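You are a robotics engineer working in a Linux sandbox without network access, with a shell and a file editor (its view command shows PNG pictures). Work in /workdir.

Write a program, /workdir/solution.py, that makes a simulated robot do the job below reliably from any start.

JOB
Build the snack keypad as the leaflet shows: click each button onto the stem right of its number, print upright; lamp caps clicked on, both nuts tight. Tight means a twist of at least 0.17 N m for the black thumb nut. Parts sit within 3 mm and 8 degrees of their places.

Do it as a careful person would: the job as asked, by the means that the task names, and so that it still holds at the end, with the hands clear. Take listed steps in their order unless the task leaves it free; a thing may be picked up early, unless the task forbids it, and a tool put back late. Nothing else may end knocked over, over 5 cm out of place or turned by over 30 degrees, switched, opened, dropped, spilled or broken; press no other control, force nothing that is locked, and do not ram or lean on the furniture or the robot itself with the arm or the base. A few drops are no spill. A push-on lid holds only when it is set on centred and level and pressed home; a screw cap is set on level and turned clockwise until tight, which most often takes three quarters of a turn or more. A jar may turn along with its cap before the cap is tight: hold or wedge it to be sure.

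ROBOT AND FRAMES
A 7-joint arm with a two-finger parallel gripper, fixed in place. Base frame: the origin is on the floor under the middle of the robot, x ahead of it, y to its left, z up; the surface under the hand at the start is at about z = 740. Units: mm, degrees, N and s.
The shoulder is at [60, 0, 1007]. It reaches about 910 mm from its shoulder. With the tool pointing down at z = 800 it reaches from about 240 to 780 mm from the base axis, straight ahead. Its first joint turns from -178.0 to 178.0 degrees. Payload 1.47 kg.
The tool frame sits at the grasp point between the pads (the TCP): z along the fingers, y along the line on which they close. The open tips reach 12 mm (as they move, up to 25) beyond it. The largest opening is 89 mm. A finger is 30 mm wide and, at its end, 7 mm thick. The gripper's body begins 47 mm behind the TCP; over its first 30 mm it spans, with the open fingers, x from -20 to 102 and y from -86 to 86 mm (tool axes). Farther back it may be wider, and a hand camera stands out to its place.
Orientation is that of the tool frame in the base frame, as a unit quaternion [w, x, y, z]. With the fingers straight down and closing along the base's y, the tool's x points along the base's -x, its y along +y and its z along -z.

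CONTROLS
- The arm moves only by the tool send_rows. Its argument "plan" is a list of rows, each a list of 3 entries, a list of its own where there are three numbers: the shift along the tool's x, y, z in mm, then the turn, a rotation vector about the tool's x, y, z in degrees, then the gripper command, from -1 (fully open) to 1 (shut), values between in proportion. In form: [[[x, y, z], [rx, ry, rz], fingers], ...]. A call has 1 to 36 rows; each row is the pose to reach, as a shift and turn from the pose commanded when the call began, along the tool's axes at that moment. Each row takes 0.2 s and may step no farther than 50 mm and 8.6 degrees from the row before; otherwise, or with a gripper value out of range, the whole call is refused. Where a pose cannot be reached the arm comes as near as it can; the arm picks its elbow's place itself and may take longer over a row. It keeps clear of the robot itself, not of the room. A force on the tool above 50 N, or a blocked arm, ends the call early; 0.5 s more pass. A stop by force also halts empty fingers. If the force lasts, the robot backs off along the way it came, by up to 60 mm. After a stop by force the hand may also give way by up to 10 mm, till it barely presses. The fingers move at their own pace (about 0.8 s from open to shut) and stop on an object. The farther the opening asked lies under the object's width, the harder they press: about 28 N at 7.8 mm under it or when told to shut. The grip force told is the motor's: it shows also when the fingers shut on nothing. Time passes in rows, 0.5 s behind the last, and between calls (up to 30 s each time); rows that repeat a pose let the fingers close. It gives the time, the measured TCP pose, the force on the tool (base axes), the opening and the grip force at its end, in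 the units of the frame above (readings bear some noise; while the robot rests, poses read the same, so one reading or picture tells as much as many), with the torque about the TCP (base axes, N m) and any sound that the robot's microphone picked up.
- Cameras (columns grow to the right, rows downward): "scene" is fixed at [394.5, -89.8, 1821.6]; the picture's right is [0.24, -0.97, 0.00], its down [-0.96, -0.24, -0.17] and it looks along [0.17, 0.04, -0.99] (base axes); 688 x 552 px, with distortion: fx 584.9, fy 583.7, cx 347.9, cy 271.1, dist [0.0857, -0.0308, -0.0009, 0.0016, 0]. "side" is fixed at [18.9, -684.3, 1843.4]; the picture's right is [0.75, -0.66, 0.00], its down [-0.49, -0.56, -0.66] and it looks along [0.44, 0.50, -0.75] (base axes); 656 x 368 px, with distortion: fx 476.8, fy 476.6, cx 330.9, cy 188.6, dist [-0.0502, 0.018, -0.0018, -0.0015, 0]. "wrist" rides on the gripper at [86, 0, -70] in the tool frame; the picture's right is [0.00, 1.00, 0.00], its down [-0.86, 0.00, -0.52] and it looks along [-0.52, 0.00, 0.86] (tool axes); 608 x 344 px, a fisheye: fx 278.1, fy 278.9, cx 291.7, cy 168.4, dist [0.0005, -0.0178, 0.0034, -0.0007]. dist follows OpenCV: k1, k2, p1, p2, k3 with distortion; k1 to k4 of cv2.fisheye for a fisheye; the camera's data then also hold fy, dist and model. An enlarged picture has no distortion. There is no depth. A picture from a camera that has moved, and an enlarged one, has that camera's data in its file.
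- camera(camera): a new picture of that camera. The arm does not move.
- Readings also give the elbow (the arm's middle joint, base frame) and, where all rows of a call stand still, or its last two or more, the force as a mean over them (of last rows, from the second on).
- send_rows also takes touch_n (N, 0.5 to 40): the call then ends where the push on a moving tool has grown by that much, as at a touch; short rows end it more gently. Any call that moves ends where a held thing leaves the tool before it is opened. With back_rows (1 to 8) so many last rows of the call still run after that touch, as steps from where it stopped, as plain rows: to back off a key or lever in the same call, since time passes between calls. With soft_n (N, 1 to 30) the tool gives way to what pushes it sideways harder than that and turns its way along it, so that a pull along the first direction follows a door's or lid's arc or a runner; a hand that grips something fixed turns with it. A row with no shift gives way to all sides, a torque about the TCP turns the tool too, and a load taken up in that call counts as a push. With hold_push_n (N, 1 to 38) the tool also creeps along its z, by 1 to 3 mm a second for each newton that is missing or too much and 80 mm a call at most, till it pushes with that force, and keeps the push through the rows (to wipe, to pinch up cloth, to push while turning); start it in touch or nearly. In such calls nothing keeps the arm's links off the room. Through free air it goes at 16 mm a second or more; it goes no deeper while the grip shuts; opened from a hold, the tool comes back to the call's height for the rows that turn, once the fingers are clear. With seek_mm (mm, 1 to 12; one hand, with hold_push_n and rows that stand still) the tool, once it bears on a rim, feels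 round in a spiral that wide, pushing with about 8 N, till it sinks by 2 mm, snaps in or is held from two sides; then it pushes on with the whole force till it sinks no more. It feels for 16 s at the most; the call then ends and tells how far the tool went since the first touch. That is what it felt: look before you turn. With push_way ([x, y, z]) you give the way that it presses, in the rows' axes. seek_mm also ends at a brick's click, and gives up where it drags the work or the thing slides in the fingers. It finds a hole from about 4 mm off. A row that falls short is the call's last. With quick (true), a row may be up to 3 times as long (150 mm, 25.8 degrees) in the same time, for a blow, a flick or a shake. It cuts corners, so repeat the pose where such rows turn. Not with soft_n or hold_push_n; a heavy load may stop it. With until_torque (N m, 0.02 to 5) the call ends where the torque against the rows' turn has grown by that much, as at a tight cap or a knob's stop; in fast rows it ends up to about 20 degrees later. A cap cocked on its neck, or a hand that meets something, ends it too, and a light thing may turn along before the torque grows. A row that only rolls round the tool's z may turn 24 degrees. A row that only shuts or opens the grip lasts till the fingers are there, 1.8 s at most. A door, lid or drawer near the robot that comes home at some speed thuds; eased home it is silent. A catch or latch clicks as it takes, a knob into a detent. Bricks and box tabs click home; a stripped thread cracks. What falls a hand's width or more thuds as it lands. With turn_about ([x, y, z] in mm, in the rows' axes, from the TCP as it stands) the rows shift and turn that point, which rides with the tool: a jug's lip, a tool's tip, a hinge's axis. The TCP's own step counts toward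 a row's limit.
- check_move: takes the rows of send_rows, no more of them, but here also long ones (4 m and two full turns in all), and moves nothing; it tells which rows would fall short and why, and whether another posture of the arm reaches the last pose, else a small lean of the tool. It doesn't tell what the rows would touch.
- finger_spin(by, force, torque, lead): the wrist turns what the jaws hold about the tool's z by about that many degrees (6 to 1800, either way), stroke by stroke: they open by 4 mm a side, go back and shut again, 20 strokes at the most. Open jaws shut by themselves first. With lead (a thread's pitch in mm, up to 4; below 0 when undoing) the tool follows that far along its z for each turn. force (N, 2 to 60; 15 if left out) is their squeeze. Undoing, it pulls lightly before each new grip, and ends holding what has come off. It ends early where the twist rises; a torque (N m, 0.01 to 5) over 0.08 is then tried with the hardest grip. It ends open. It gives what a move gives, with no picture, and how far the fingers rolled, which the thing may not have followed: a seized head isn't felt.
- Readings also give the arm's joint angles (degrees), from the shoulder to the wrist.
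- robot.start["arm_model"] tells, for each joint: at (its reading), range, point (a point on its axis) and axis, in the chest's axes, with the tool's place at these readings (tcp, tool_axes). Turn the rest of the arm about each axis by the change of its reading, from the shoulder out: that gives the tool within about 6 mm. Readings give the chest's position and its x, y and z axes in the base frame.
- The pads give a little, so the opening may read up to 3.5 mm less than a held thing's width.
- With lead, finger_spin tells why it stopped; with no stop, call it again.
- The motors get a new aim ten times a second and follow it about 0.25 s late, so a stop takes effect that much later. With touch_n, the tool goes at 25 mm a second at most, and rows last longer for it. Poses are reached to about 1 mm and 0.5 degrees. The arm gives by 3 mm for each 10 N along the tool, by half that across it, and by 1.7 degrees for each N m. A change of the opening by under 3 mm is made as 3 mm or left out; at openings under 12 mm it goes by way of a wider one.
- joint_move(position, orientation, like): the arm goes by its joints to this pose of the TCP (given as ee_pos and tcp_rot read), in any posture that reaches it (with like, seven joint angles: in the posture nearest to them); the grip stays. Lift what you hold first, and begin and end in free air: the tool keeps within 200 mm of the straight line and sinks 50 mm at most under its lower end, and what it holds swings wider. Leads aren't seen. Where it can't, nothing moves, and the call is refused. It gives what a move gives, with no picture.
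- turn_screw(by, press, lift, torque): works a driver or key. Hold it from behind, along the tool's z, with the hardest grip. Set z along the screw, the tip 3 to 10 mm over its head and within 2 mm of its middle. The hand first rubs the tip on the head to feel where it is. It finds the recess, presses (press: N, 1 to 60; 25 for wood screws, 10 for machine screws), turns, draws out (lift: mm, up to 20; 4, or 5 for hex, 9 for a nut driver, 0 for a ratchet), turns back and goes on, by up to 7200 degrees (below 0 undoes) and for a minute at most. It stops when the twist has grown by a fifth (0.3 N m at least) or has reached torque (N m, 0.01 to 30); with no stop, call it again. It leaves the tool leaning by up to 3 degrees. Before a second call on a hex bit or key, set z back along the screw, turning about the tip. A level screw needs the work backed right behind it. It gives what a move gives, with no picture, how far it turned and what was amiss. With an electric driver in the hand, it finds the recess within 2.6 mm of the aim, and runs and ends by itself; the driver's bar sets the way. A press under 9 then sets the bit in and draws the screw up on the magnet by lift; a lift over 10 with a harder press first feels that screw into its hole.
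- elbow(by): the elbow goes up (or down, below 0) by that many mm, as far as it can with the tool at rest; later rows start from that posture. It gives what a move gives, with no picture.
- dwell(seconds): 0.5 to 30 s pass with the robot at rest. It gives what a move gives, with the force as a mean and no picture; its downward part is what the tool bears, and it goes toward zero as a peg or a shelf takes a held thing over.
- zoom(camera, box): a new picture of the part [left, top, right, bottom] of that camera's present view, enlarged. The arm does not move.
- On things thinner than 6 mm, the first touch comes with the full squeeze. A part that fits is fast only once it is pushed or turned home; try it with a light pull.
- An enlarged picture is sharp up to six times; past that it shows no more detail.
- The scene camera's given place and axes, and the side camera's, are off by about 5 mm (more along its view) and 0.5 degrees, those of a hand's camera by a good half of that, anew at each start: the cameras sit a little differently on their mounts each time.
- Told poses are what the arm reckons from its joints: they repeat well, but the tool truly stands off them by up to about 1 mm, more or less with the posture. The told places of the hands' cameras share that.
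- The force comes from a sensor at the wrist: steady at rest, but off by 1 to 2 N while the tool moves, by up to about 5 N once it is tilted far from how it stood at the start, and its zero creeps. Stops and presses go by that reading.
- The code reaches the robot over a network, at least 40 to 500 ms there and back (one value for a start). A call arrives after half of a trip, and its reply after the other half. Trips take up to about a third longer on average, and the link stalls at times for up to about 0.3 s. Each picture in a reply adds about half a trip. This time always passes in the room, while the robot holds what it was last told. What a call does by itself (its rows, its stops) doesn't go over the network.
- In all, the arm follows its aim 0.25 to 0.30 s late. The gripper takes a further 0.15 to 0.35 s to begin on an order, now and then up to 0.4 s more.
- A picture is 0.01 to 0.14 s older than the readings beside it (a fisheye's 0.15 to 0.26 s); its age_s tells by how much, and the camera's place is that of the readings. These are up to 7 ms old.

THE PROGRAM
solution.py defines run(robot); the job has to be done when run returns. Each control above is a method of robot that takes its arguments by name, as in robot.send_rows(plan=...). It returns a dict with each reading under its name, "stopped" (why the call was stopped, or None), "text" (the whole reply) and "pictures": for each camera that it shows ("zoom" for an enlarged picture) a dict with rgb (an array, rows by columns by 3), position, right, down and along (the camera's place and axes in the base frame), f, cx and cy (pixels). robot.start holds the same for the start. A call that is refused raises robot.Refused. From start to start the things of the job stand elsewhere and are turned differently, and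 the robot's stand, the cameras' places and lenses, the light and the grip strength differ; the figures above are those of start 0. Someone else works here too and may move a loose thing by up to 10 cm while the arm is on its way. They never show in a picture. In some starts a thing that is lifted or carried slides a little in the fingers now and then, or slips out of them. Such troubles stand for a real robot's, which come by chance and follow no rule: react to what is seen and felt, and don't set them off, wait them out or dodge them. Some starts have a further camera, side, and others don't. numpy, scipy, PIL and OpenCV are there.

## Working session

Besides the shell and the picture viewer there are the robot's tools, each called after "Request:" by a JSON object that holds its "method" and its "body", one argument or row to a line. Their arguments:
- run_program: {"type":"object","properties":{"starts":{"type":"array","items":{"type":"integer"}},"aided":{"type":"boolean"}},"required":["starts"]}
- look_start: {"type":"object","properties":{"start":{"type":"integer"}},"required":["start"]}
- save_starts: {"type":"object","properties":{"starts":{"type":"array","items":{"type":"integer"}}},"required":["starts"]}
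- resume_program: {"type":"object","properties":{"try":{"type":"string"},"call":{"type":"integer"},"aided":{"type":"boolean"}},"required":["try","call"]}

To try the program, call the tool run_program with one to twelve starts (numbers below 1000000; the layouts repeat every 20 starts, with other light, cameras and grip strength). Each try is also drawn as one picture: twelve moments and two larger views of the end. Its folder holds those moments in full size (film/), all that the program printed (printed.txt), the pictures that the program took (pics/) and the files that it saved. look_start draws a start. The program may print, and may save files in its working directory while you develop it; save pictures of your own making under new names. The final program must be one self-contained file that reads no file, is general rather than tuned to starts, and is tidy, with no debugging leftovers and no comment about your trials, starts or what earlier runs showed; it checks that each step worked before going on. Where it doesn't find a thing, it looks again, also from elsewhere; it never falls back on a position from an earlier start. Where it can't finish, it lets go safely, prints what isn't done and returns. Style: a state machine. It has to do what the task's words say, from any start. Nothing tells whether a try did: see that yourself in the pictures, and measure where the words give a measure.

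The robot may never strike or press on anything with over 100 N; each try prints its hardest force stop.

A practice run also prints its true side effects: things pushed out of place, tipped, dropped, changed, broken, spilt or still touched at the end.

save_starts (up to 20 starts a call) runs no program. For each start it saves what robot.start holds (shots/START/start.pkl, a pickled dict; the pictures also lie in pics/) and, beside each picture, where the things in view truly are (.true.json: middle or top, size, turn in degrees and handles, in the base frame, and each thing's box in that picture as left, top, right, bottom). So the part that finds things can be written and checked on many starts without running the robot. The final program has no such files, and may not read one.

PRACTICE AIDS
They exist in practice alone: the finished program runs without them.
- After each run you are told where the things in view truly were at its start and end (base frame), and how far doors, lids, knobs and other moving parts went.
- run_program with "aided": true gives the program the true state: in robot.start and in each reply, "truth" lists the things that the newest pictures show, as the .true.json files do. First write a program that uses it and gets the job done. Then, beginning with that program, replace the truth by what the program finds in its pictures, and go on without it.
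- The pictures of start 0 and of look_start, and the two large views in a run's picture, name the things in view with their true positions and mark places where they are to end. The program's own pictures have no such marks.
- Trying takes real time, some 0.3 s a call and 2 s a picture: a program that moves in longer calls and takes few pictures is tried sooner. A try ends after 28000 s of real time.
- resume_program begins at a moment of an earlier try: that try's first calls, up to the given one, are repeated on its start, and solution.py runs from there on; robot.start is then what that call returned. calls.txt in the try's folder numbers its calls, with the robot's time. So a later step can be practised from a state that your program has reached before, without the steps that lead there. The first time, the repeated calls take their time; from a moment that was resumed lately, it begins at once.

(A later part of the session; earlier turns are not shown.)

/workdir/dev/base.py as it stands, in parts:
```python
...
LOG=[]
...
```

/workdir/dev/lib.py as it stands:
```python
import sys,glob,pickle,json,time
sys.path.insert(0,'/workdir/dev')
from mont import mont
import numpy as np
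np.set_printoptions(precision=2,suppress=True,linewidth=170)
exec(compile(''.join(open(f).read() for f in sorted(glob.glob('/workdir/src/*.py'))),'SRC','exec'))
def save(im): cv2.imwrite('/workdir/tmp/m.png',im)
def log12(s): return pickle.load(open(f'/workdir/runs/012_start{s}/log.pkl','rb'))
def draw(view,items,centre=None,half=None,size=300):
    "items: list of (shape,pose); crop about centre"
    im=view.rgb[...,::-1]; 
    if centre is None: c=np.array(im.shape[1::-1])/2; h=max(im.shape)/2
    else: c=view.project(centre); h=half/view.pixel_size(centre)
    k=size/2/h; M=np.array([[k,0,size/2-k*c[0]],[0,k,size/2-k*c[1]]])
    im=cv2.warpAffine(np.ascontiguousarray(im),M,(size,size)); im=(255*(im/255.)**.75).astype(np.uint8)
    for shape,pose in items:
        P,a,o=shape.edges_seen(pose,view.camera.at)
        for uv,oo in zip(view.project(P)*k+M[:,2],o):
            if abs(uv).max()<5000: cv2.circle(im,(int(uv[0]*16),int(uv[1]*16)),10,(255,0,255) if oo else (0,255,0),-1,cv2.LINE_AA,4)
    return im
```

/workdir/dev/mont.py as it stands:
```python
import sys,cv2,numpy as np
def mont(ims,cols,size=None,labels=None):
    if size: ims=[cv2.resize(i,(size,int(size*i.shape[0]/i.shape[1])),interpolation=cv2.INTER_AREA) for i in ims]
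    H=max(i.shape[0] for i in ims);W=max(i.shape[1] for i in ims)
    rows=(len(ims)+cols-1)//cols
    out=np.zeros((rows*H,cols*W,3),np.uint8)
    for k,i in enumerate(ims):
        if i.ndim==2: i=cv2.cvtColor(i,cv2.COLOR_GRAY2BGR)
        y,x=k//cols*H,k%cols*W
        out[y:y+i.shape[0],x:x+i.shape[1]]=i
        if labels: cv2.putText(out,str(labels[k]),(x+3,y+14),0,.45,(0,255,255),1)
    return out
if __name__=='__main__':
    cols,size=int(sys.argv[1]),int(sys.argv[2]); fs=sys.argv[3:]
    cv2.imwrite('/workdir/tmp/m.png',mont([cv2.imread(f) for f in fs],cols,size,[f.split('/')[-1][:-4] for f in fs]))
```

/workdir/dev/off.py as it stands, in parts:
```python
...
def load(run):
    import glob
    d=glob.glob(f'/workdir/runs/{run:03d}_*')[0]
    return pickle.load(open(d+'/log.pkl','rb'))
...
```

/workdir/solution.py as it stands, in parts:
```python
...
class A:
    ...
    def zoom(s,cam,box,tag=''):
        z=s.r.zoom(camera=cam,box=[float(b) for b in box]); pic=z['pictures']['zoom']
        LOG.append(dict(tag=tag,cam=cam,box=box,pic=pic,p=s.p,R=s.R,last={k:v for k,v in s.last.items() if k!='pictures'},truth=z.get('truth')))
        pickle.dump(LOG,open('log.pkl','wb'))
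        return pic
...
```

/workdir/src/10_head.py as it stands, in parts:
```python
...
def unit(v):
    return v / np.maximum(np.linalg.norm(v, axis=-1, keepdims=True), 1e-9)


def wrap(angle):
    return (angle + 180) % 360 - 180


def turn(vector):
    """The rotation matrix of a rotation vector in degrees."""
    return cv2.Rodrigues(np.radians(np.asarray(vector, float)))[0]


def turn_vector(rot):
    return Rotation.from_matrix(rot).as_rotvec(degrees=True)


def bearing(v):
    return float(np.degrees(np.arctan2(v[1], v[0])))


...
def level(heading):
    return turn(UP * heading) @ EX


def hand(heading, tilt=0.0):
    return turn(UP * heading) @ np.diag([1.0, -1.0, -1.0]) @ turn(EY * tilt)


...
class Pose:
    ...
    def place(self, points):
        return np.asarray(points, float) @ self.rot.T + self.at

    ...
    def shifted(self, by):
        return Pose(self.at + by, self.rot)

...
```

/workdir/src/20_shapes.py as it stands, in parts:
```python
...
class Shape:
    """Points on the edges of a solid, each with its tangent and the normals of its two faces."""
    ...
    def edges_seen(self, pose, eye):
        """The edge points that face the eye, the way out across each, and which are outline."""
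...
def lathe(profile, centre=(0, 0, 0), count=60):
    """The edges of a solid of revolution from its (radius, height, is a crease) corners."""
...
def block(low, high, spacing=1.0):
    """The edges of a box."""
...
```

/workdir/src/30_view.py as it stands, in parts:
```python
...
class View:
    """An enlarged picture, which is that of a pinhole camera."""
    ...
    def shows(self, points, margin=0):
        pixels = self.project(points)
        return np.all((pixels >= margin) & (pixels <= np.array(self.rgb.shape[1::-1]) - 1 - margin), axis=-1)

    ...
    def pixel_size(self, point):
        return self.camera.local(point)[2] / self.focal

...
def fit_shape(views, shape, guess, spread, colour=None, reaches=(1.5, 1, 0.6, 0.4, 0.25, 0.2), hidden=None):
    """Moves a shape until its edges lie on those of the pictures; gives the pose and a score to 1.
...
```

View /workdir/tmp/m.png

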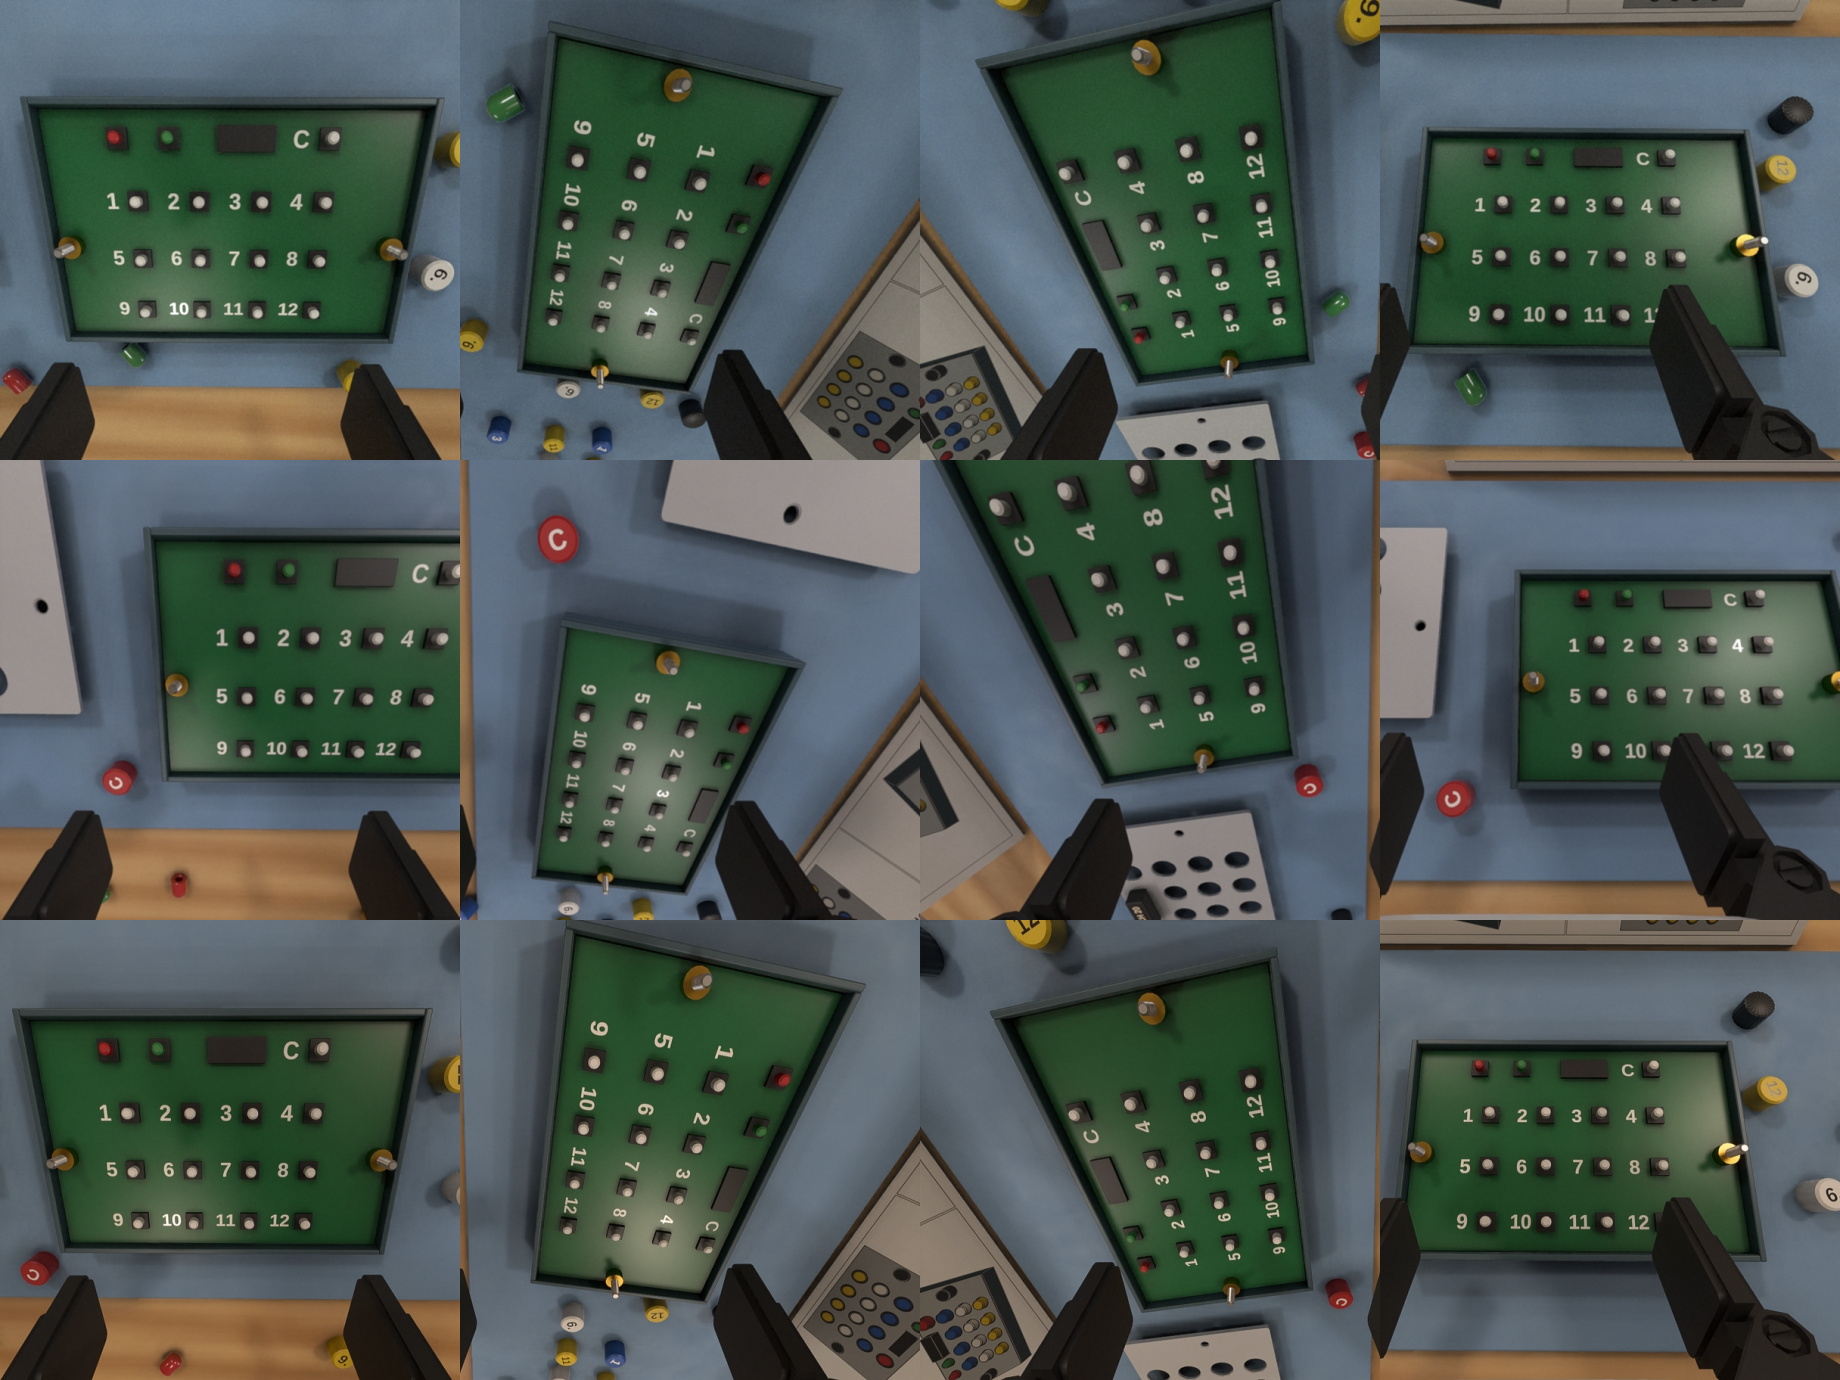

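View /workdir/tmp/m.png

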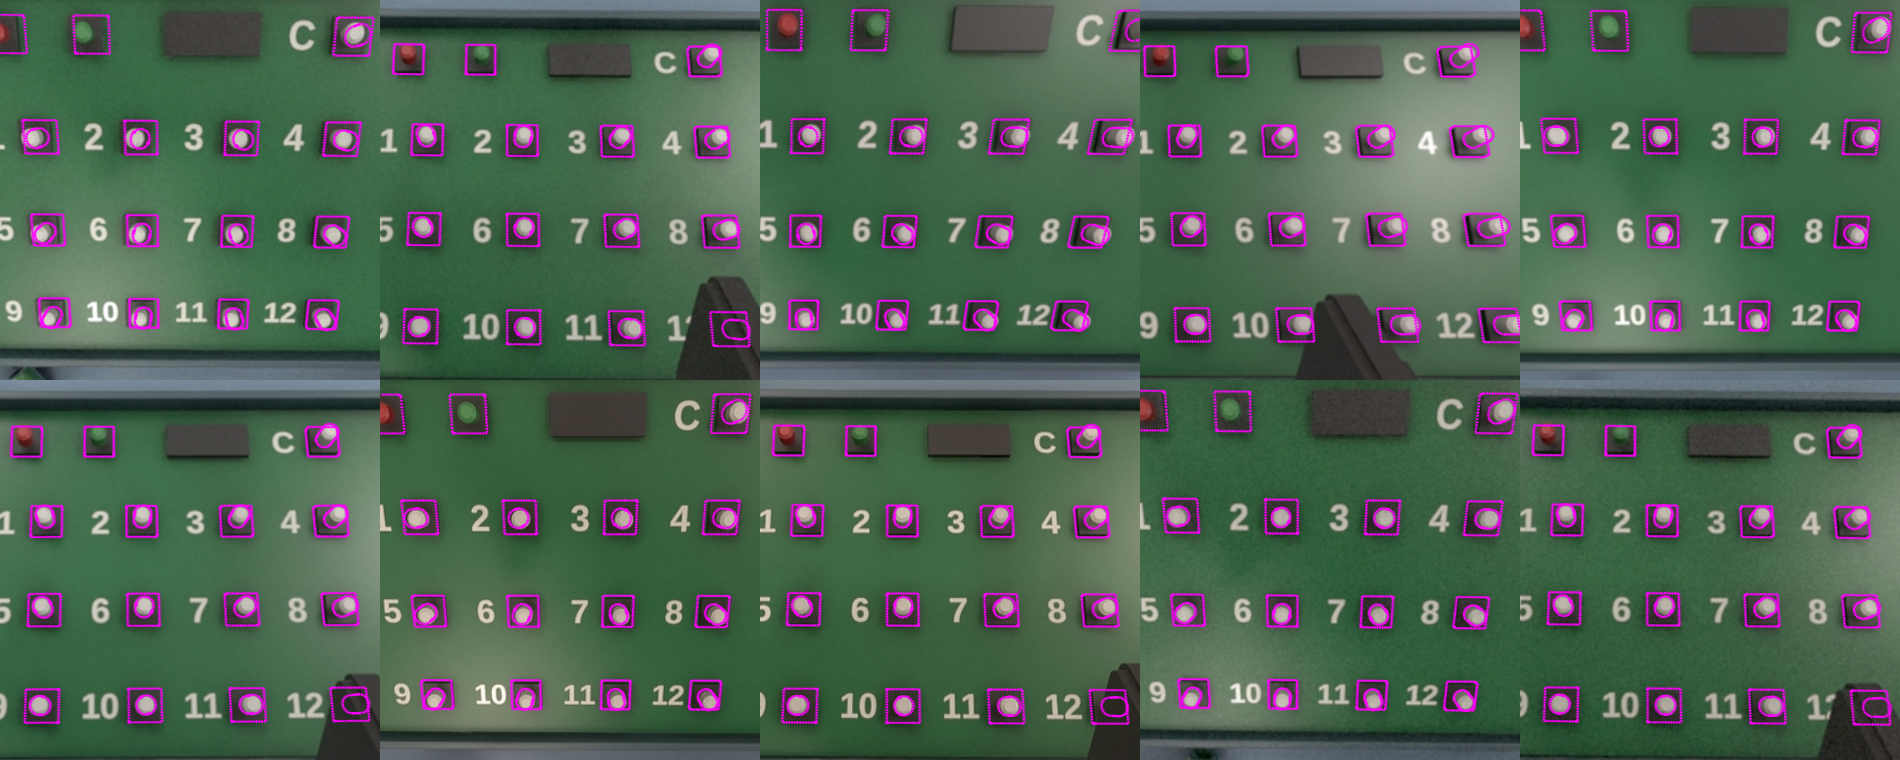

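```bash
cd /workdir; cat > src/60_arm.py <<'E'


# ---------------------------------------------------------------- the arm

class Setback(Exception):
    """A step did not work; the text says what was seen or felt."""


def pose_of(reading):
    w, x, y, z = reading["tcp_rot"]
    return Pose(np.array(reading["ee_pos"], float), Rotation.from_quat([x, y, z, w]).as_matrix())


class Kinematics:
    """The arm's joints, to choose postures with the elbow up and the wrist untwisted."""

    def __init__(self, start):
        model = start["arm_model"]
        chest = Pose(np.array(start["chest position"]), np.array(start["chest axes"]).T)
        self.zero = np.array(model["at"])
        self.axes = unit(np.array(model["axis"]) @ chest.rot.T)
        self.points = chest.place(model["point"])
        self.tool = chest @ Pose(np.array(model["tcp"]), np.array(model["tool_axes"]).T)
        self.low, self.high = (np.array(model["range"]) + [10, -10]).T
        self.low[3] = 45
        self.shoulder = self.points[1]

    def forward(self, joints):
        """The tool's pose, and its shift and turn for each degree of each joint."""
        link, axes, points = Pose(np.zeros(3)), [], []
        for axis, point, angle in zip(self.axes, self.points, joints - self.zero):
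            axes.append(link.rot @ axis)
            points.append(link.place(point))
            rot = turn(axis * angle)
            link = link @ Pose(point - rot @ point, rot)
        tool = link @ self.tool
        return tool, np.hstack([np.radians(np.cross(axes, tool.at - points)), axes]).T

    def azimuth(self, point):
        return bearing(point - self.shoulder)

    def posture(self, goal):
        """Joint angles that reach a pose well inside their limits, or None."""
        wrist = goal.at - goal.axis * 250
        azimuth = self.azimuth(wrist)
        outward = np.degrees(np.arcsin(goal.axis @ level(azimuth)))
        roll = wrap(azimuth - bearing(np.cross(UP, goal.rot[:, 1])))
        joints = np.array([azimuth, 30, 0, 95, 0, 55 - outward, np.clip(roll, -160, 160)])
        scale = np.array([1, 1, 1, 5, 5, 5])
        for _ in range(30):
            tool, slopes = self.forward(joints)
            miss = np.r_[goal.at - tool.at, turn_vector(goal.rot @ tool.rot.T)] * scale
            slopes = slopes * scale[:, None]
            bounded = np.clip(joints, self.low + 1, self.high - 1)
            wanted = np.where([0, 0, 1, 0, 1, 0, 0], 0, bounded)
            urge = np.where(bounded != joints, 1, [0, 0, 3e-4, 0, 3e-4, 0, 0])
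            step = np.linalg.solve(slopes.T @ slopes + np.diag(urge + 1e-4),
                                   slopes.T @ miss + urge * (wanted - joints))
            joints = joints + step / max(1, abs(step).max() / 25)
            if abs(step).max() < 0.2:
                break
        inside = np.all((joints > self.low) & (joints < self.high)) and abs(joints[[2, 4]]).max() < 70
        return joints if inside and np.linalg.norm(miss) < 1.5 else None


class Arm:
    """Moves the hand and takes pictures. Poses are in the frame that the wrist camera tells."""

    CAMERA_AT = np.array([86.0, 0.0, -70.3])
    WIDEST = 88.8

    def __init__(self, robot):
        self.robot, self.reading = robot, robot.start
        self.joints = Kinematics(robot.start)
        self.opening = self.WIDEST
        self.offset = np.zeros(3)
        self.mount_error = Pose(np.zeros(3))
        self.cast = (0.0, 0.0)
        self.lens = self.full_picture("wrist")
        self.mount = Pose(self.CAMERA_AT, pose_of(robot.start).rot.T @ View(self.lens).camera.rot)

    @property
    def pose(self):
        return pose_of(self.reading).shifted(self.offset)

    @property
    def width(self):
        return self.reading["grip_width"]

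    @property
    def angles(self):
        return np.array(self.reading["joint angles"])

    def full_picture(self, camera):
        return self.robot.start["pictures"].get(camera) or self.robot.camera(camera=camera)["pictures"][camera]

    def send(self, poses, **options):
        """Runs rows to the given poses; gives why they were stopped, or None."""
        start, fingers = self.pose, float(np.clip(1 - 2 * self.opening / self.WIDEST, -1, 1))
        plan = [[start.local(p.at).tolist(), turn_vector(start.rot.T @ p.rot).tolist(), fingers] for p in poses]
        self.reading = self.robot.send_rows(plan=plan, **options)
        return self.reading["stopped"]

    def line(self, goal, step=30.0, rest=1, **options):
        """Moves straight to a pose."""
        start = self.pose
        shift, spin = goal.at - start.at, turn_vector(goal.rot @ start.rot.T)
        count = 1 + int(max(min(np.linalg.norm(shift) / step, 30), np.linalg.norm(spin) / 7))
        path = [Pose(start.at + shift * s, turn(spin * s) @ start.rot) for s in np.arange(1, count + 1) / count]
        return self.send(path + path[-1:] * rest, **options)

    def stay(self, rows, **options):
        return self.send([self.pose] * rows, **options)

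    def grip(self, opening):
        self.opening = opening
        self.stay(3)

    def swing(self, goal, joints):
        """Moves by the joints to a pose, in a given posture."""
        x, y, z, w = Rotation.from_matrix(goal.rot).as_quat()
        self.reading = self.robot.joint_move(position=(goal.at - self.offset).tolist(),
                                             orientation=[w, x, y, z], like=joints.tolist())
        return self.reading["stopped"]

    def look(self, point, half):
        """An enlarged wrist picture that shows so many mm to each side of a point."""
        local = (self.pose @ self.mount @ self.mount_error).local(point)
        off_axis = np.arctan2(np.hypot(*local[:2]), local[2])
        pixel = unit(local[:2]) * off_axis * self.lens["f"] + [self.lens["cx"], self.lens["cy"]]
        radius = np.arctan(half / np.linalg.norm(local)) * self.lens["f"]
        size = np.array(self.lens["rgb"].shape[1::-1])
        radius = min(radius, size.min() / 2)
        pixel = np.clip(pixel, radius, size - radius)
        reply = self.robot.zoom(camera="wrist", box=np.r_[pixel - radius, pixel + radius].tolist())
        view = View(reply["pictures"]["zoom"], self.cast)
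        self.offset = view.camera.at - pose_of(self.reading).place(self.CAMERA_AT)
        view.camera = view.camera @ self.mount_error
        return view

    def overview(self, camera="scene"):
        """The four quarters of a fixed camera's picture, enlarged."""
        height, width = self.full_picture(camera)["rgb"].shape[:2]
        boxes = [[x * width, y * height, (x + 0.53) * width, (y + 0.53) * height]
                 for x in (0, 0.47) for y in (0, 0.47)]
        return [View(self.robot.zoom(camera=camera, box=box)["pictures"]["zoom"], self.cast) for box in boxes]
E
cat > dev/build.sh <<'E'
#!/bin/bash
# build.sh [extra files]: src/*.py + extras -> solution.py
cd /workdir; cat src/*.py "$@" > solution.py; python3 -m py_compile solution.py && wc -l solution.py
E
chmod +x dev/build.sh
cat > dev/t2.py <<'E'
import sys; sys.path.insert(0,'dev')
from lib import *
K=Kinematics(pickle.load(open('shots/1/start.pkl','rb')))
t=time.time()
for p,h,tl in (((600,0,800),0,0),((600,0,800),90,0),((600,0,800),178,0),((600,0,800),-170,-8),((760,0,800),0,0),((780,0,800),0,0),((850,0,800),0,25),((850,0,800),40,25),((480,0,760),0,62),((420,0,760),0,62),((560,0,760),0,62),((480,0,760),40,62),((480,0,760),90,62),((320,0,780),0,0),((600,0,900),90,30),((600,0,900),180,30),((214,423,1050),70,0)):
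    print(p,h,tl,K.posture(Pose(np.array(p,float),hand(h,tl))))
print(time.time()-t)
E
python3 dev/t2.py
```

```text
(600, 0, 800) 0 0 [  0.    26.04   0.   111.51   0.    42.44   0.01]
(600, 0, 800) 90 0 [ -0.01  26.05   0.   111.51   0.    42.44 -90.  ]
(600, 0, 800) 178 0 [ -27.65   29.74   30.01  110.82  -20.64   44.76 -164.03]
(600, 0, 800) -170 -8 [  5.97  22.62  -6.34 119.76   7.56  30.05 164.01]
(760, 0, 800) 0 0 [ 0.   59.41  0.   53.86  0.   66.73  0.01]
(780, 0, 800) 0 0 None
(850, 0, 800) 0 25 [ 0.   61.71 -0.   58.97 -0.   34.32  0.01]
(850, 0, 800) 40 25 None
(480, 0, 760) 0 62 None
(420, 0, 760) 0 62 None
(560, 0, 760) 0 62 [  0.01  48.99  -0.   145.24   0.03 -76.24   0.  ]
(480, 0, 760) 40 62 None
(480, 0, 760) 90 62 [ -50.18   39.2    26.31  120.25   42.6    63.99 -148.13]
(320, 0, 780) 0 0 [-27.18 -18.67  33.68 170.33  22.82  27.24 -15.41]
(600, 0, 900) 90 30 [ -20.58   21.58   10.85  103.44   28.58   64.14 -114.94]
(600, 0, 900) 180 30 [ -23.49   54.18   46.2    58.71  -28.46  108.82 -164.06]
(214, 423, 1050) 70 0 [ 69.98  -5.71  -0.   109.6    0.    76.1   -0.02]
0.032736778259277344
```

```bash
cd /workdir; cat > dev/e10.py <<'E'


import pickle
def run(robot):
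    arm=Arm(robot); LOG=[]
    T=robot.start['truth']; T=T if isinstance(T,list) else T['things']
    pl=[t for t in T if 'plate' in t['name']][0]['centre']; B=np.array([pl[0]-45,pl[1]-285,772.])
    def go(p):
        q=arm.joints.posture(p)
        if q is None: print('no ik'); return False
        t=arm.reading['time']; s=arm.swing(p,q)
        print('swing',s,np.round(arm.pose.at-p.at,1),np.round(turn_vector(arm.pose.rot@p.rot.T),1),np.round(arm.angles-q),round(arm.reading['time']-t,1)); return True
    def look(pt,half,tag):
        z=robot.zoom; got=[]
        class R:
            def __getattr__(s,k): return getattr(robot,k)
            def zoom(s,**k): got.append(z(**k)); return got[-1]
        arm.robot=R(); v=arm.look(pt,half); arm.robot=robot
        LOG.append(dict(tag=tag,pic=got[0]['pictures']['zoom'],last={k:v for k,v in arm.reading.items() if k!='pictures'}))
        if len(LOG)==1: print(got[0].keys())
        return v
    def vp(t,h,tilt,d):
        R=hand(h,tilt); return Pose(t-R@unit(np.array([-.36,0,.93]))*d-R@Arm.CAMERA_AT,R)
    for i,(h,tilt,d,o) in enumerate(((0,20,210,(0,0)),(90,0,210,(0,0)),(-90,0,210,(0,0)),(0,0,210,(0,70)),(0,0,210,(0,-70)),(0,45,210,(0,0)),(150,0,230,(0,0)),(-150,0,230,(0,0)),(60,30,210,(0,0)),(-60,30,210,(0,0)))):
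        if go(vp(B+[*o,0],h,tilt,d),):
            v=look(B,105,'board')
            if i<3:
                a=arm.pose.at; arm.stay(3); v2=look(B,105,'again'); print('settle',np.round(v2.camera.at-v.camera.at,2),np.round(arm.pose.at-a,2))
    arm.grip(60)
    for name,xy in (('stem',(20,19)),('led',(55,51)),('stud',(-8,101))):
        for h,tilt in ((0,-5),(-90,0),(0,25)):
            P=B+[*xy,8]; g=Pose(P+[0,0,45]-hand(h,tilt)@[0,0,25],hand(h,tilt))
            if go(g.shifted(UP*60)):
                arm.line(g,rest=2); print(' line',np.round(arm.pose.at-g.at,1),np.round(arm.angles)); look(P,26,name); arm.line(g.shifted(UP*60))
    pickle.dump(LOG,open('log.pkl','wb'))
E
dev/build.sh dev/e10.py
```

```text
503 solution.py
```

Request:
{"method": "run_program", "body": {
  "starts": [31],
  "aided": true
}}

```text
start 31: the program ran to its end; ended at 93 s after 63 calls; force stops 0; side effects: none; picture: runs/013_start31/film.png
truly, at the start (base frame, mm): face plate middle [705.0, 265.0, 772.0], turned -90.0 degrees; number button middle [679.0, -244.0, 757.0], turned -115.0 degrees; number button middle [675.0, -424.0, 757.0], turned 156.0 degrees; number button middle [570.0, -245.0, 757.0], turned -93.0 degrees; number button middle [559.0, -435.0, 757.0], turned 65.0 degrees; number button middle [569.0, -301.0, 757.0], turned -99.0 degrees; number button middle [627.0, -195.0, 757.0], turned -75.0 degrees; number button middle [626.0, -296.0, 757.0], turned -99.0 degrees; number button middle [628.0, -350.0, 757.0], turned -108.0 degrees; number button middle [436.0, -135.0, 749.0], turned 108.0 degrees; number button middle [680.0, -301.0, 757.0], turned -93.0 degrees; number button middle [628.0, -249.0, 757.0], turned -75.0 degrees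; number button middle [683.0, -192.0, 757.0], turned -103.0 degrees; cancel button middle [436.0, 147.0, 749.0], turned 62.0 degrees; red lamp cap middle [586.0, 127.0, 755.0], turned -104.0 degrees; green lamp cap middle [544.0, 108.0, 755.0], turned -152.0 degrees
truly, at the end (base frame, mm): face plate middle [705.0, 265.0, 772.0], turned -90.0 degrees; number button middle [679.0, -244.0, 757.0], turned -115.0 degrees; number button middle [675.0, -424.0, 757.0], turned 156.0 degrees; number button middle [570.0, -245.0, 757.0], turned -93.0 degrees; number button middle [559.0, -435.0, 757.0], turned 65.0 degrees; number button middle [569.0, -301.0, 757.0], turned -99.0 degrees; number button middle [627.0, -195.0, 757.0], turned -75.0 degrees; number button middle [626.0, -296.0, 757.0], turned -99.0 degrees; number button middle [628.0, -350.0, 757.0], turned -108.0 degrees; number button middle [436.0, -135.0, 749.0], turned 108.0 degrees; number button middle [680.0, -301.0, 757.0], turned -93.0 degrees; number button middle [628.0, -249.0, 757.0], turned -75.0 degrees; number button middle [683.0, -192.0, 757.0], turned -103.0 degrees; cancel button middle [436.0, 147.0, 749.0], turned 62.0 degrees; red lamp cap middle [586.0, 127.0, 755.0], turned -104.0 degrees; green lamp cap middle [544.0, 108.0, 755.0], turned -152.0 degrees
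swing None [ 0.5  0.5 -0.1] [-0.1  0.1 -0.2] [-1.  0.  1. -0. -1.  0.  1.] 3.1
dict_keys(['stopped', 'text', '1.87 times; it has an f, cx and cy of its own', 'truth', 'pictures'])
settle [0.  0.4 0. ] [ 0.   -0.18  0.  ]
swing None [ 0.4  0.2 -0.4] [ 0.2 -0.1 -0.1] [-0. -0.  0.  0.  0. -0. -0.] 2.7
settle [ 0.  -0.2  0.1] [ 0.08 -0.2   0.1 ]
swing None [ 0.1  0.4 -0.3] [ 0.1 -0.1 -0.2] [ 1. -0. -2.  0.  1. -0. -0.] 4.5
settle [ 0.1 -0.1  0. ] [ 0.1 -0.1  0. ]
swing None [-0.1  0.1 -0.6] [ 0.   0.1 -0.2] [-1.  0.  1.  0. -1.  0.  1.] 2.6
swing None [ 0.4 -0.6  0.1] [ 0.1  0.  -0.2] [ 1. -0. -2.  0.  1. -0. -1.] 1.4
swing None [0.1 0.7 0.1] [-0.1 -0.   0.1] [-3.  0.  4.  0.  2. -0. -2.] 2.7
swing None [ 0.1 -0.1  0.5] [-0.2 -0.2 -0.1] [-1. -0.  1.  1. -1. -0.  1.] 3.9
swing None [-0.3  0.1  0.3] [ 0.1 -0.2  0. ] [ 0. -0. -0.  0. -0. -0.  0.] 6.8
swing None [-0.1 -0.5 -0.3] [-0.1 -0.1 -0.2] [-0. -0.  0.  0.  0. -0. -0.] 5.8
swing None [-0.2  0.1 -0.2] [-0.1 -0.1  0.2] [ 0. -0.  0.  0. -0. -0.  0.] 4.8
swing None [-0.1  0.2 -0.2] [ 0.  -0.1  0.2] [-0. -0.  1.  1. -0. -0.  0.] 2.7
 line [-0.1 -0.1 -0.2] [-0. 40.  1. 78. -0. 67.  1.]
swing None [0.4 0.2 0. ] [-0.1  0.1 -0. ] [ 2. -0. -2.  0.  1.  0. -1.] 2.5
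 line [-0.6 -0.1 -0.1] [ 2. 35. -2. 87.  1. 58. 89.]
swing None [-0.4 -0.6 -0.4] [-0.   0.   0.1] [-1. -0.  1.  0. -1. -0.  0.] 2.6
 line [-0.3  0.5  0.1] [ -1.  22.   1. 119.  -1.  14.   1.]
swing None [-0.3 -0.1 -0.2] [0.  0.2 0. ] [-1. -0.  1.  0. -1. -0.  1.] 1.9
 line [0.6 0.2 0.2] [ 2. 49.  2. 63. -1. 73.  3.]
swing None [ 0.1  0.6 -0.1] [ 0.  0. -0.] [ 0. -0. -1.  0.  0. -0. -0.] 2.6
 line [-0.1 -0.1  0.1] [ 3. 43. -1. 74.  1. 63. 92.]
swing None [-0.4  0.2  0. ] [0.2 0.  0.3] [-1. -0.  1.  0. -0. -0. -0.] 2.5
 line [ 0.3 -0.3  0.1] [  4.  28.  -2. 110.  -3.  17.   6.]
swing None [ 0.1 -0.1  0.2] [-0.2  0.  -0.1] [-0. -0.  1.  0. -1. -0.  1.] 1.7
 line [0.4 0.6 0.1] [ 7. 35.  1. 86.  0. 63.  8.]
swing None [ 0.1 -0.4 -0.1] [-0.1  0.2 -0. ] [ 1.  0. -1. -0.  0.  0. -0.] 2.5
 line [-0.1  0.4 -0.1] [ 8. 31. -1. 94.  1. 55. 97.]
swing None [ 0.1 -0.7  0.4] [-0.1 -0.1  0.1] [-0. -0.  1.  0. -0. -0.  0.] 2.5
 line [-1.   1.  -0.8] [ 12.  19.  -5. 124. -10.  12.  18.]
```

```bash
cd /workdir; cat > dev/t1.py <<'E'
import sys; sys.path.insert(0,'dev')
from lib import *
L=pickle.load(open('runs/013_start31/log.pkl','rb'))
B=Pose(np.array([660,-20,772.]))
V=[View(l['pic']) for l in L if l['tag']=='board']
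for sub in (range(10),(0,1,2,3,4),(0,1,2,3,4,5),(1,2,5,8,9),(0,1,2,5),(3,4,6,7,5)):
    fix,b,rms=calibrate([V[i] for i in sub],B.shifted(np.array([3,-3,0]))); print(fix.at,turn_vector(fix.rot),b.at-B.at,round(b.yaw,2),round(rms,2))
    if len(sub)==10: F,BB=fix,b
for v in V:
    v.camera=v.camera@F; p,s=fit_shape([v],BOARD,BB,(3,3,5,1,1,2)); print(p.at-BB.at,turn_vector(p.rot))
ims=[]
for l in L[-9:]:
    v=View(l['pic']); v.camera=v.camera@F; p,s=fit_shape([v],BOARD,BB,(3,3,.3,.01,.01,.01)); print(l['tag'],p.at-BB.at,s)
    ims.append(draw(v,[(BOARD,p)],size=600))
pickle.dump((F.at,F.rot,BB.at,BB.rot),open('tmp/cal13.pkl','wb'))
save(mont([ims[i] for i in (0,1,3,4,6,7)],3))
E
python3 dev/t1.py
```

```text
0.93 0.9 0.93 0.94 0.93 0.91 0.91 0.93 0.93 0.92 [ 0.27  2.09 -2.79] [0.18 0.27 0.24] [ 0.72 -0.3  -0.16] -0.15 0.38
0.93 0.9 0.93 0.94 0.93 [ 0.16  1.91 -2.67] [0.13 0.35 0.25] [ 0.68 -0.4  -0.23] -0.1 0.4
0.93 0.9 0.93 0.94 0.93 0.91 [ 0.01  1.78 -2.91] [0.07 0.37 0.26] [ 0.67 -0.48 -0.03] -0.15 0.43
0.9 0.93 0.91 0.93 0.92 [ 0.83  1.92 -3.26] [0.12 0.14 0.16] [ 0.59 -0.38  0.27] -0.11 0.33
0.93 0.9 0.93 0.91 [ 1.03  2.06 -3.54] [0.11 0.1  0.12] [ 0.51 -0.61  0.45] -0.12 0.24
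0.94 0.93 0.91 0.93 0.91 [ 0.26  1.66 -2.64] [0.07 0.28 0.24] [ 0.84 -0.23 -0.21] -0.14 0.4
[-0.02 -0.29 -0.61] [ 0.   -0.16 -0.23]
[-0.39 -0.47 -0.42] [-0.16 -0.22 -0.21]
[-0.1  -0.09  0.14] [ 0.29 -0.08 -0.04]
[ 0.07  0.11 -0.43] [-0.38  0.03  0.  ]
[-0.02  0.86 -0.73] [ 0.11  0.03 -0.05]
[ 0.24 -0.51 -0.34] [ 0.06 -0.62 -0.22]
[ 0.13 -0.18 -0.25] [ 0.23 -0.35 -0.16]
[-0.04  0.14 -0.16] [ 0.24 -0.15 -0.05]
[ 0.05  0.09 -0.07] [ 0.06 -0.18 -0.19]
[-0.13  0.24 -0.37] [-0.01  0.09 -0.09]
stem [-0.41 -0.14 -0.05] 0.7340704634288167
stem [-0.1   0.23  0.03] 0.7451178379774056
stem [-0.34 -0.06 -0.02] 0.7723674793170031
led [-0.3   0.07 -0.05] 0.6974221020909334
led [-0.19  0.28  0.03] 0.7547847592005915
led [-0.58  0.29 -0.08] 0.6174758114571033
stud [0. 0. 0.] 0.0
stud [0. 0. 0.] 0.0
stud [0. 0. 0.] 0.0
```

View /workdir/tmp/m.png

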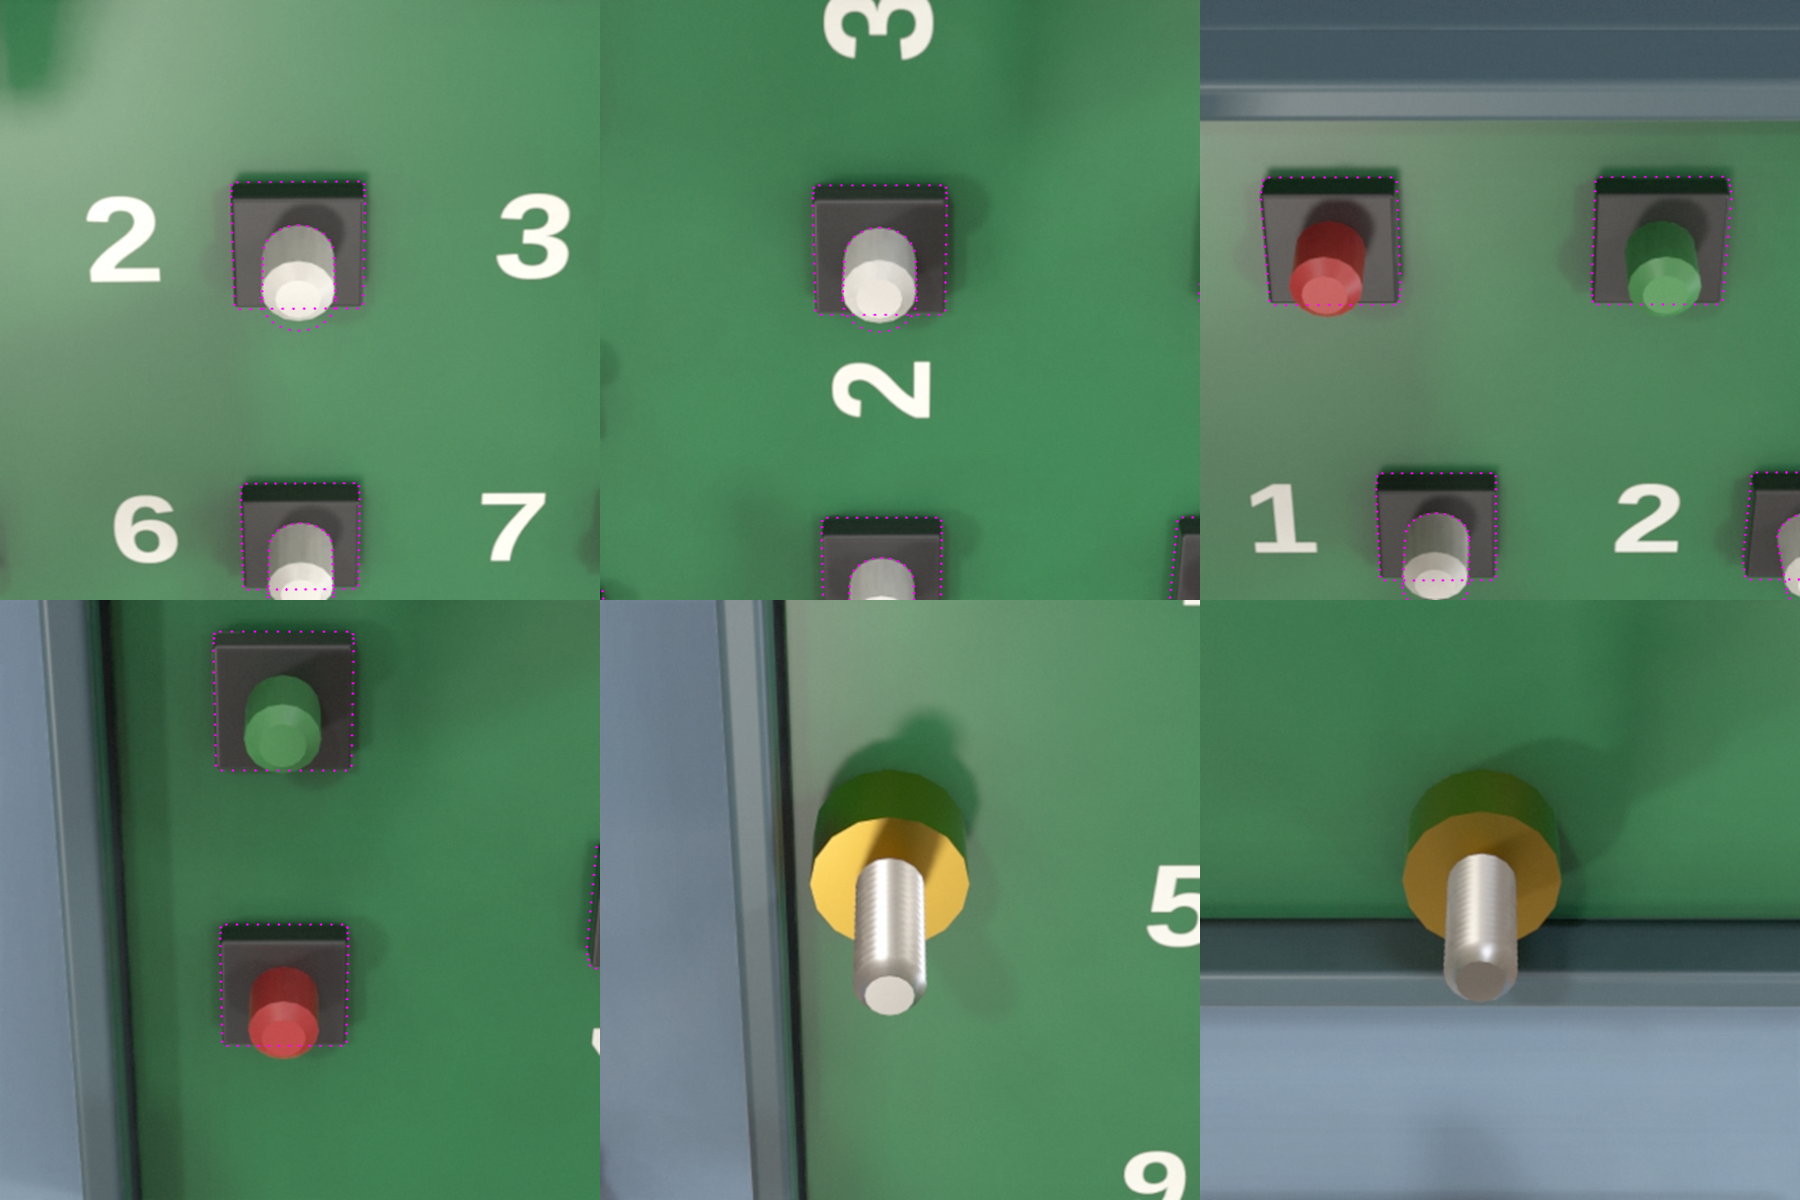

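```bash
cd /workdir; cat >> dev/lib.py <<'E'
def sharp(views,shape,pose):
    s=[]
    for v in views:
        P,a,o=shape.edges_seen(pose,v.camera.at)
        c=contrast(v,P[:,None],a[:,None]*1.5*v.pixel_size(pose.at),o[:,None],None)[:,0]
        s.append(np.mean((c/(c+.15))[v.shows(P)]))
    return np.mean(s)
def tune(cases,make,x0,spread,steps=(.3,.15,.07),colour=None):
    "cases: list of [views,pose]"
    x=np.array(x0,float)
    for st in steps:
        for rep in range(2):
            sh=make(x)
            for c in cases: c[1]=fit_shape(c[0],sh,c[1],spread,None,(.4,.25,.15))[0]
            for k in range(len(x)):
                tr=[x+np.eye(len(x))[k]*st*d for d in (-3,-2,-1,0,1,2,3)]
                sc=[np.mean([sharp(c[0],s,c[1]) for c in cases]) for s in map(make,tr)]
                x=tr[int(np.argmax(sc))]
        print(x,round(max(sc),3))
    return x
E
cat > dev/t3.py <<'E'
import sys; sys.path.insert(0,'dev')
from lib import *
L=pickle.load(open('runs/013_start31/log.pkl','rb')); c=pickle.load(open('tmp/cal13.pkl','rb')); F=Pose(*c[:2]); B=Pose(*c[2:])
def V(l): v=View(l['pic']); v.camera=v.camera@F; return v
cases=[[[V(l)],B@Pose(np.array([20,19,0.]))] for l in L if l['tag']=='stem']+[[[V(l)],B@Pose(np.array([55,y,0.]))] for l in L if l['tag']=='led' for y in (66,36)]
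mk=lambda x:Shape(block((-x[0],-x[0],0),(x[0],x[0],x[1])),lathe([(0,x[1],0),(x[2],x[1],0),(x[2],x[3],1),(x[4],x[5],1),(0,x[5],0)],count=32))
x=tune(cases,mk,(6,3,3.2,9.3,2,11),(1,1,.1,.01,.01,.01))
ims=[draw(c[0][0],[(mk(x),c[1])],c[1].at+UP*6,11,300) for c in cases]
cases=[[[V(l)],B@Pose(np.array([-8,101,0.]))] for l in L if l['tag']=='stud']
mk=lambda x:Shape(lathe([(0,0,0),(x[0],0,0),(x[0],x[1],1),(0,x[1],0)],count=32),lathe([(0,x[1],0),(x[2],x[1],0),(x[2],x[3],0),(x[4],x[5],1),(0,x[5],0)],count=32))
x=tune(cases,mk,(7,7,3,23.5,2,25),(1,1,.1,.01,.01,.01))
print([B.local(c[1].at) for c in cases])
ims+=[draw(c[0][0],[(mk(x),c[1])],c[1].at+UP*12,14,300) for c in cases]
save(mont(ims,6))
E
python3 dev/t3.py
```

```text
[ 6.   3.   3.2  9.   2.  10.1] 0.703
[ 6.    2.85  3.2   8.7   2.   10.1 ] 0.707
[5.93 2.85 3.27 8.7  2.   9.96] 0.71
[ 7.   7.9  3.  22.3  2.  24.1] 0.778
[ 7.    7.9   3.   22.45  2.   23.95] 0.781
[ 7.    7.83  3.07 22.24  2.   23.95] 0.784
[array([ -8.63, 100.64,  -0.01]), array([ -8.25, 101.37,   0.01]), array([ -8.64, 100.95,   0.02])]
```

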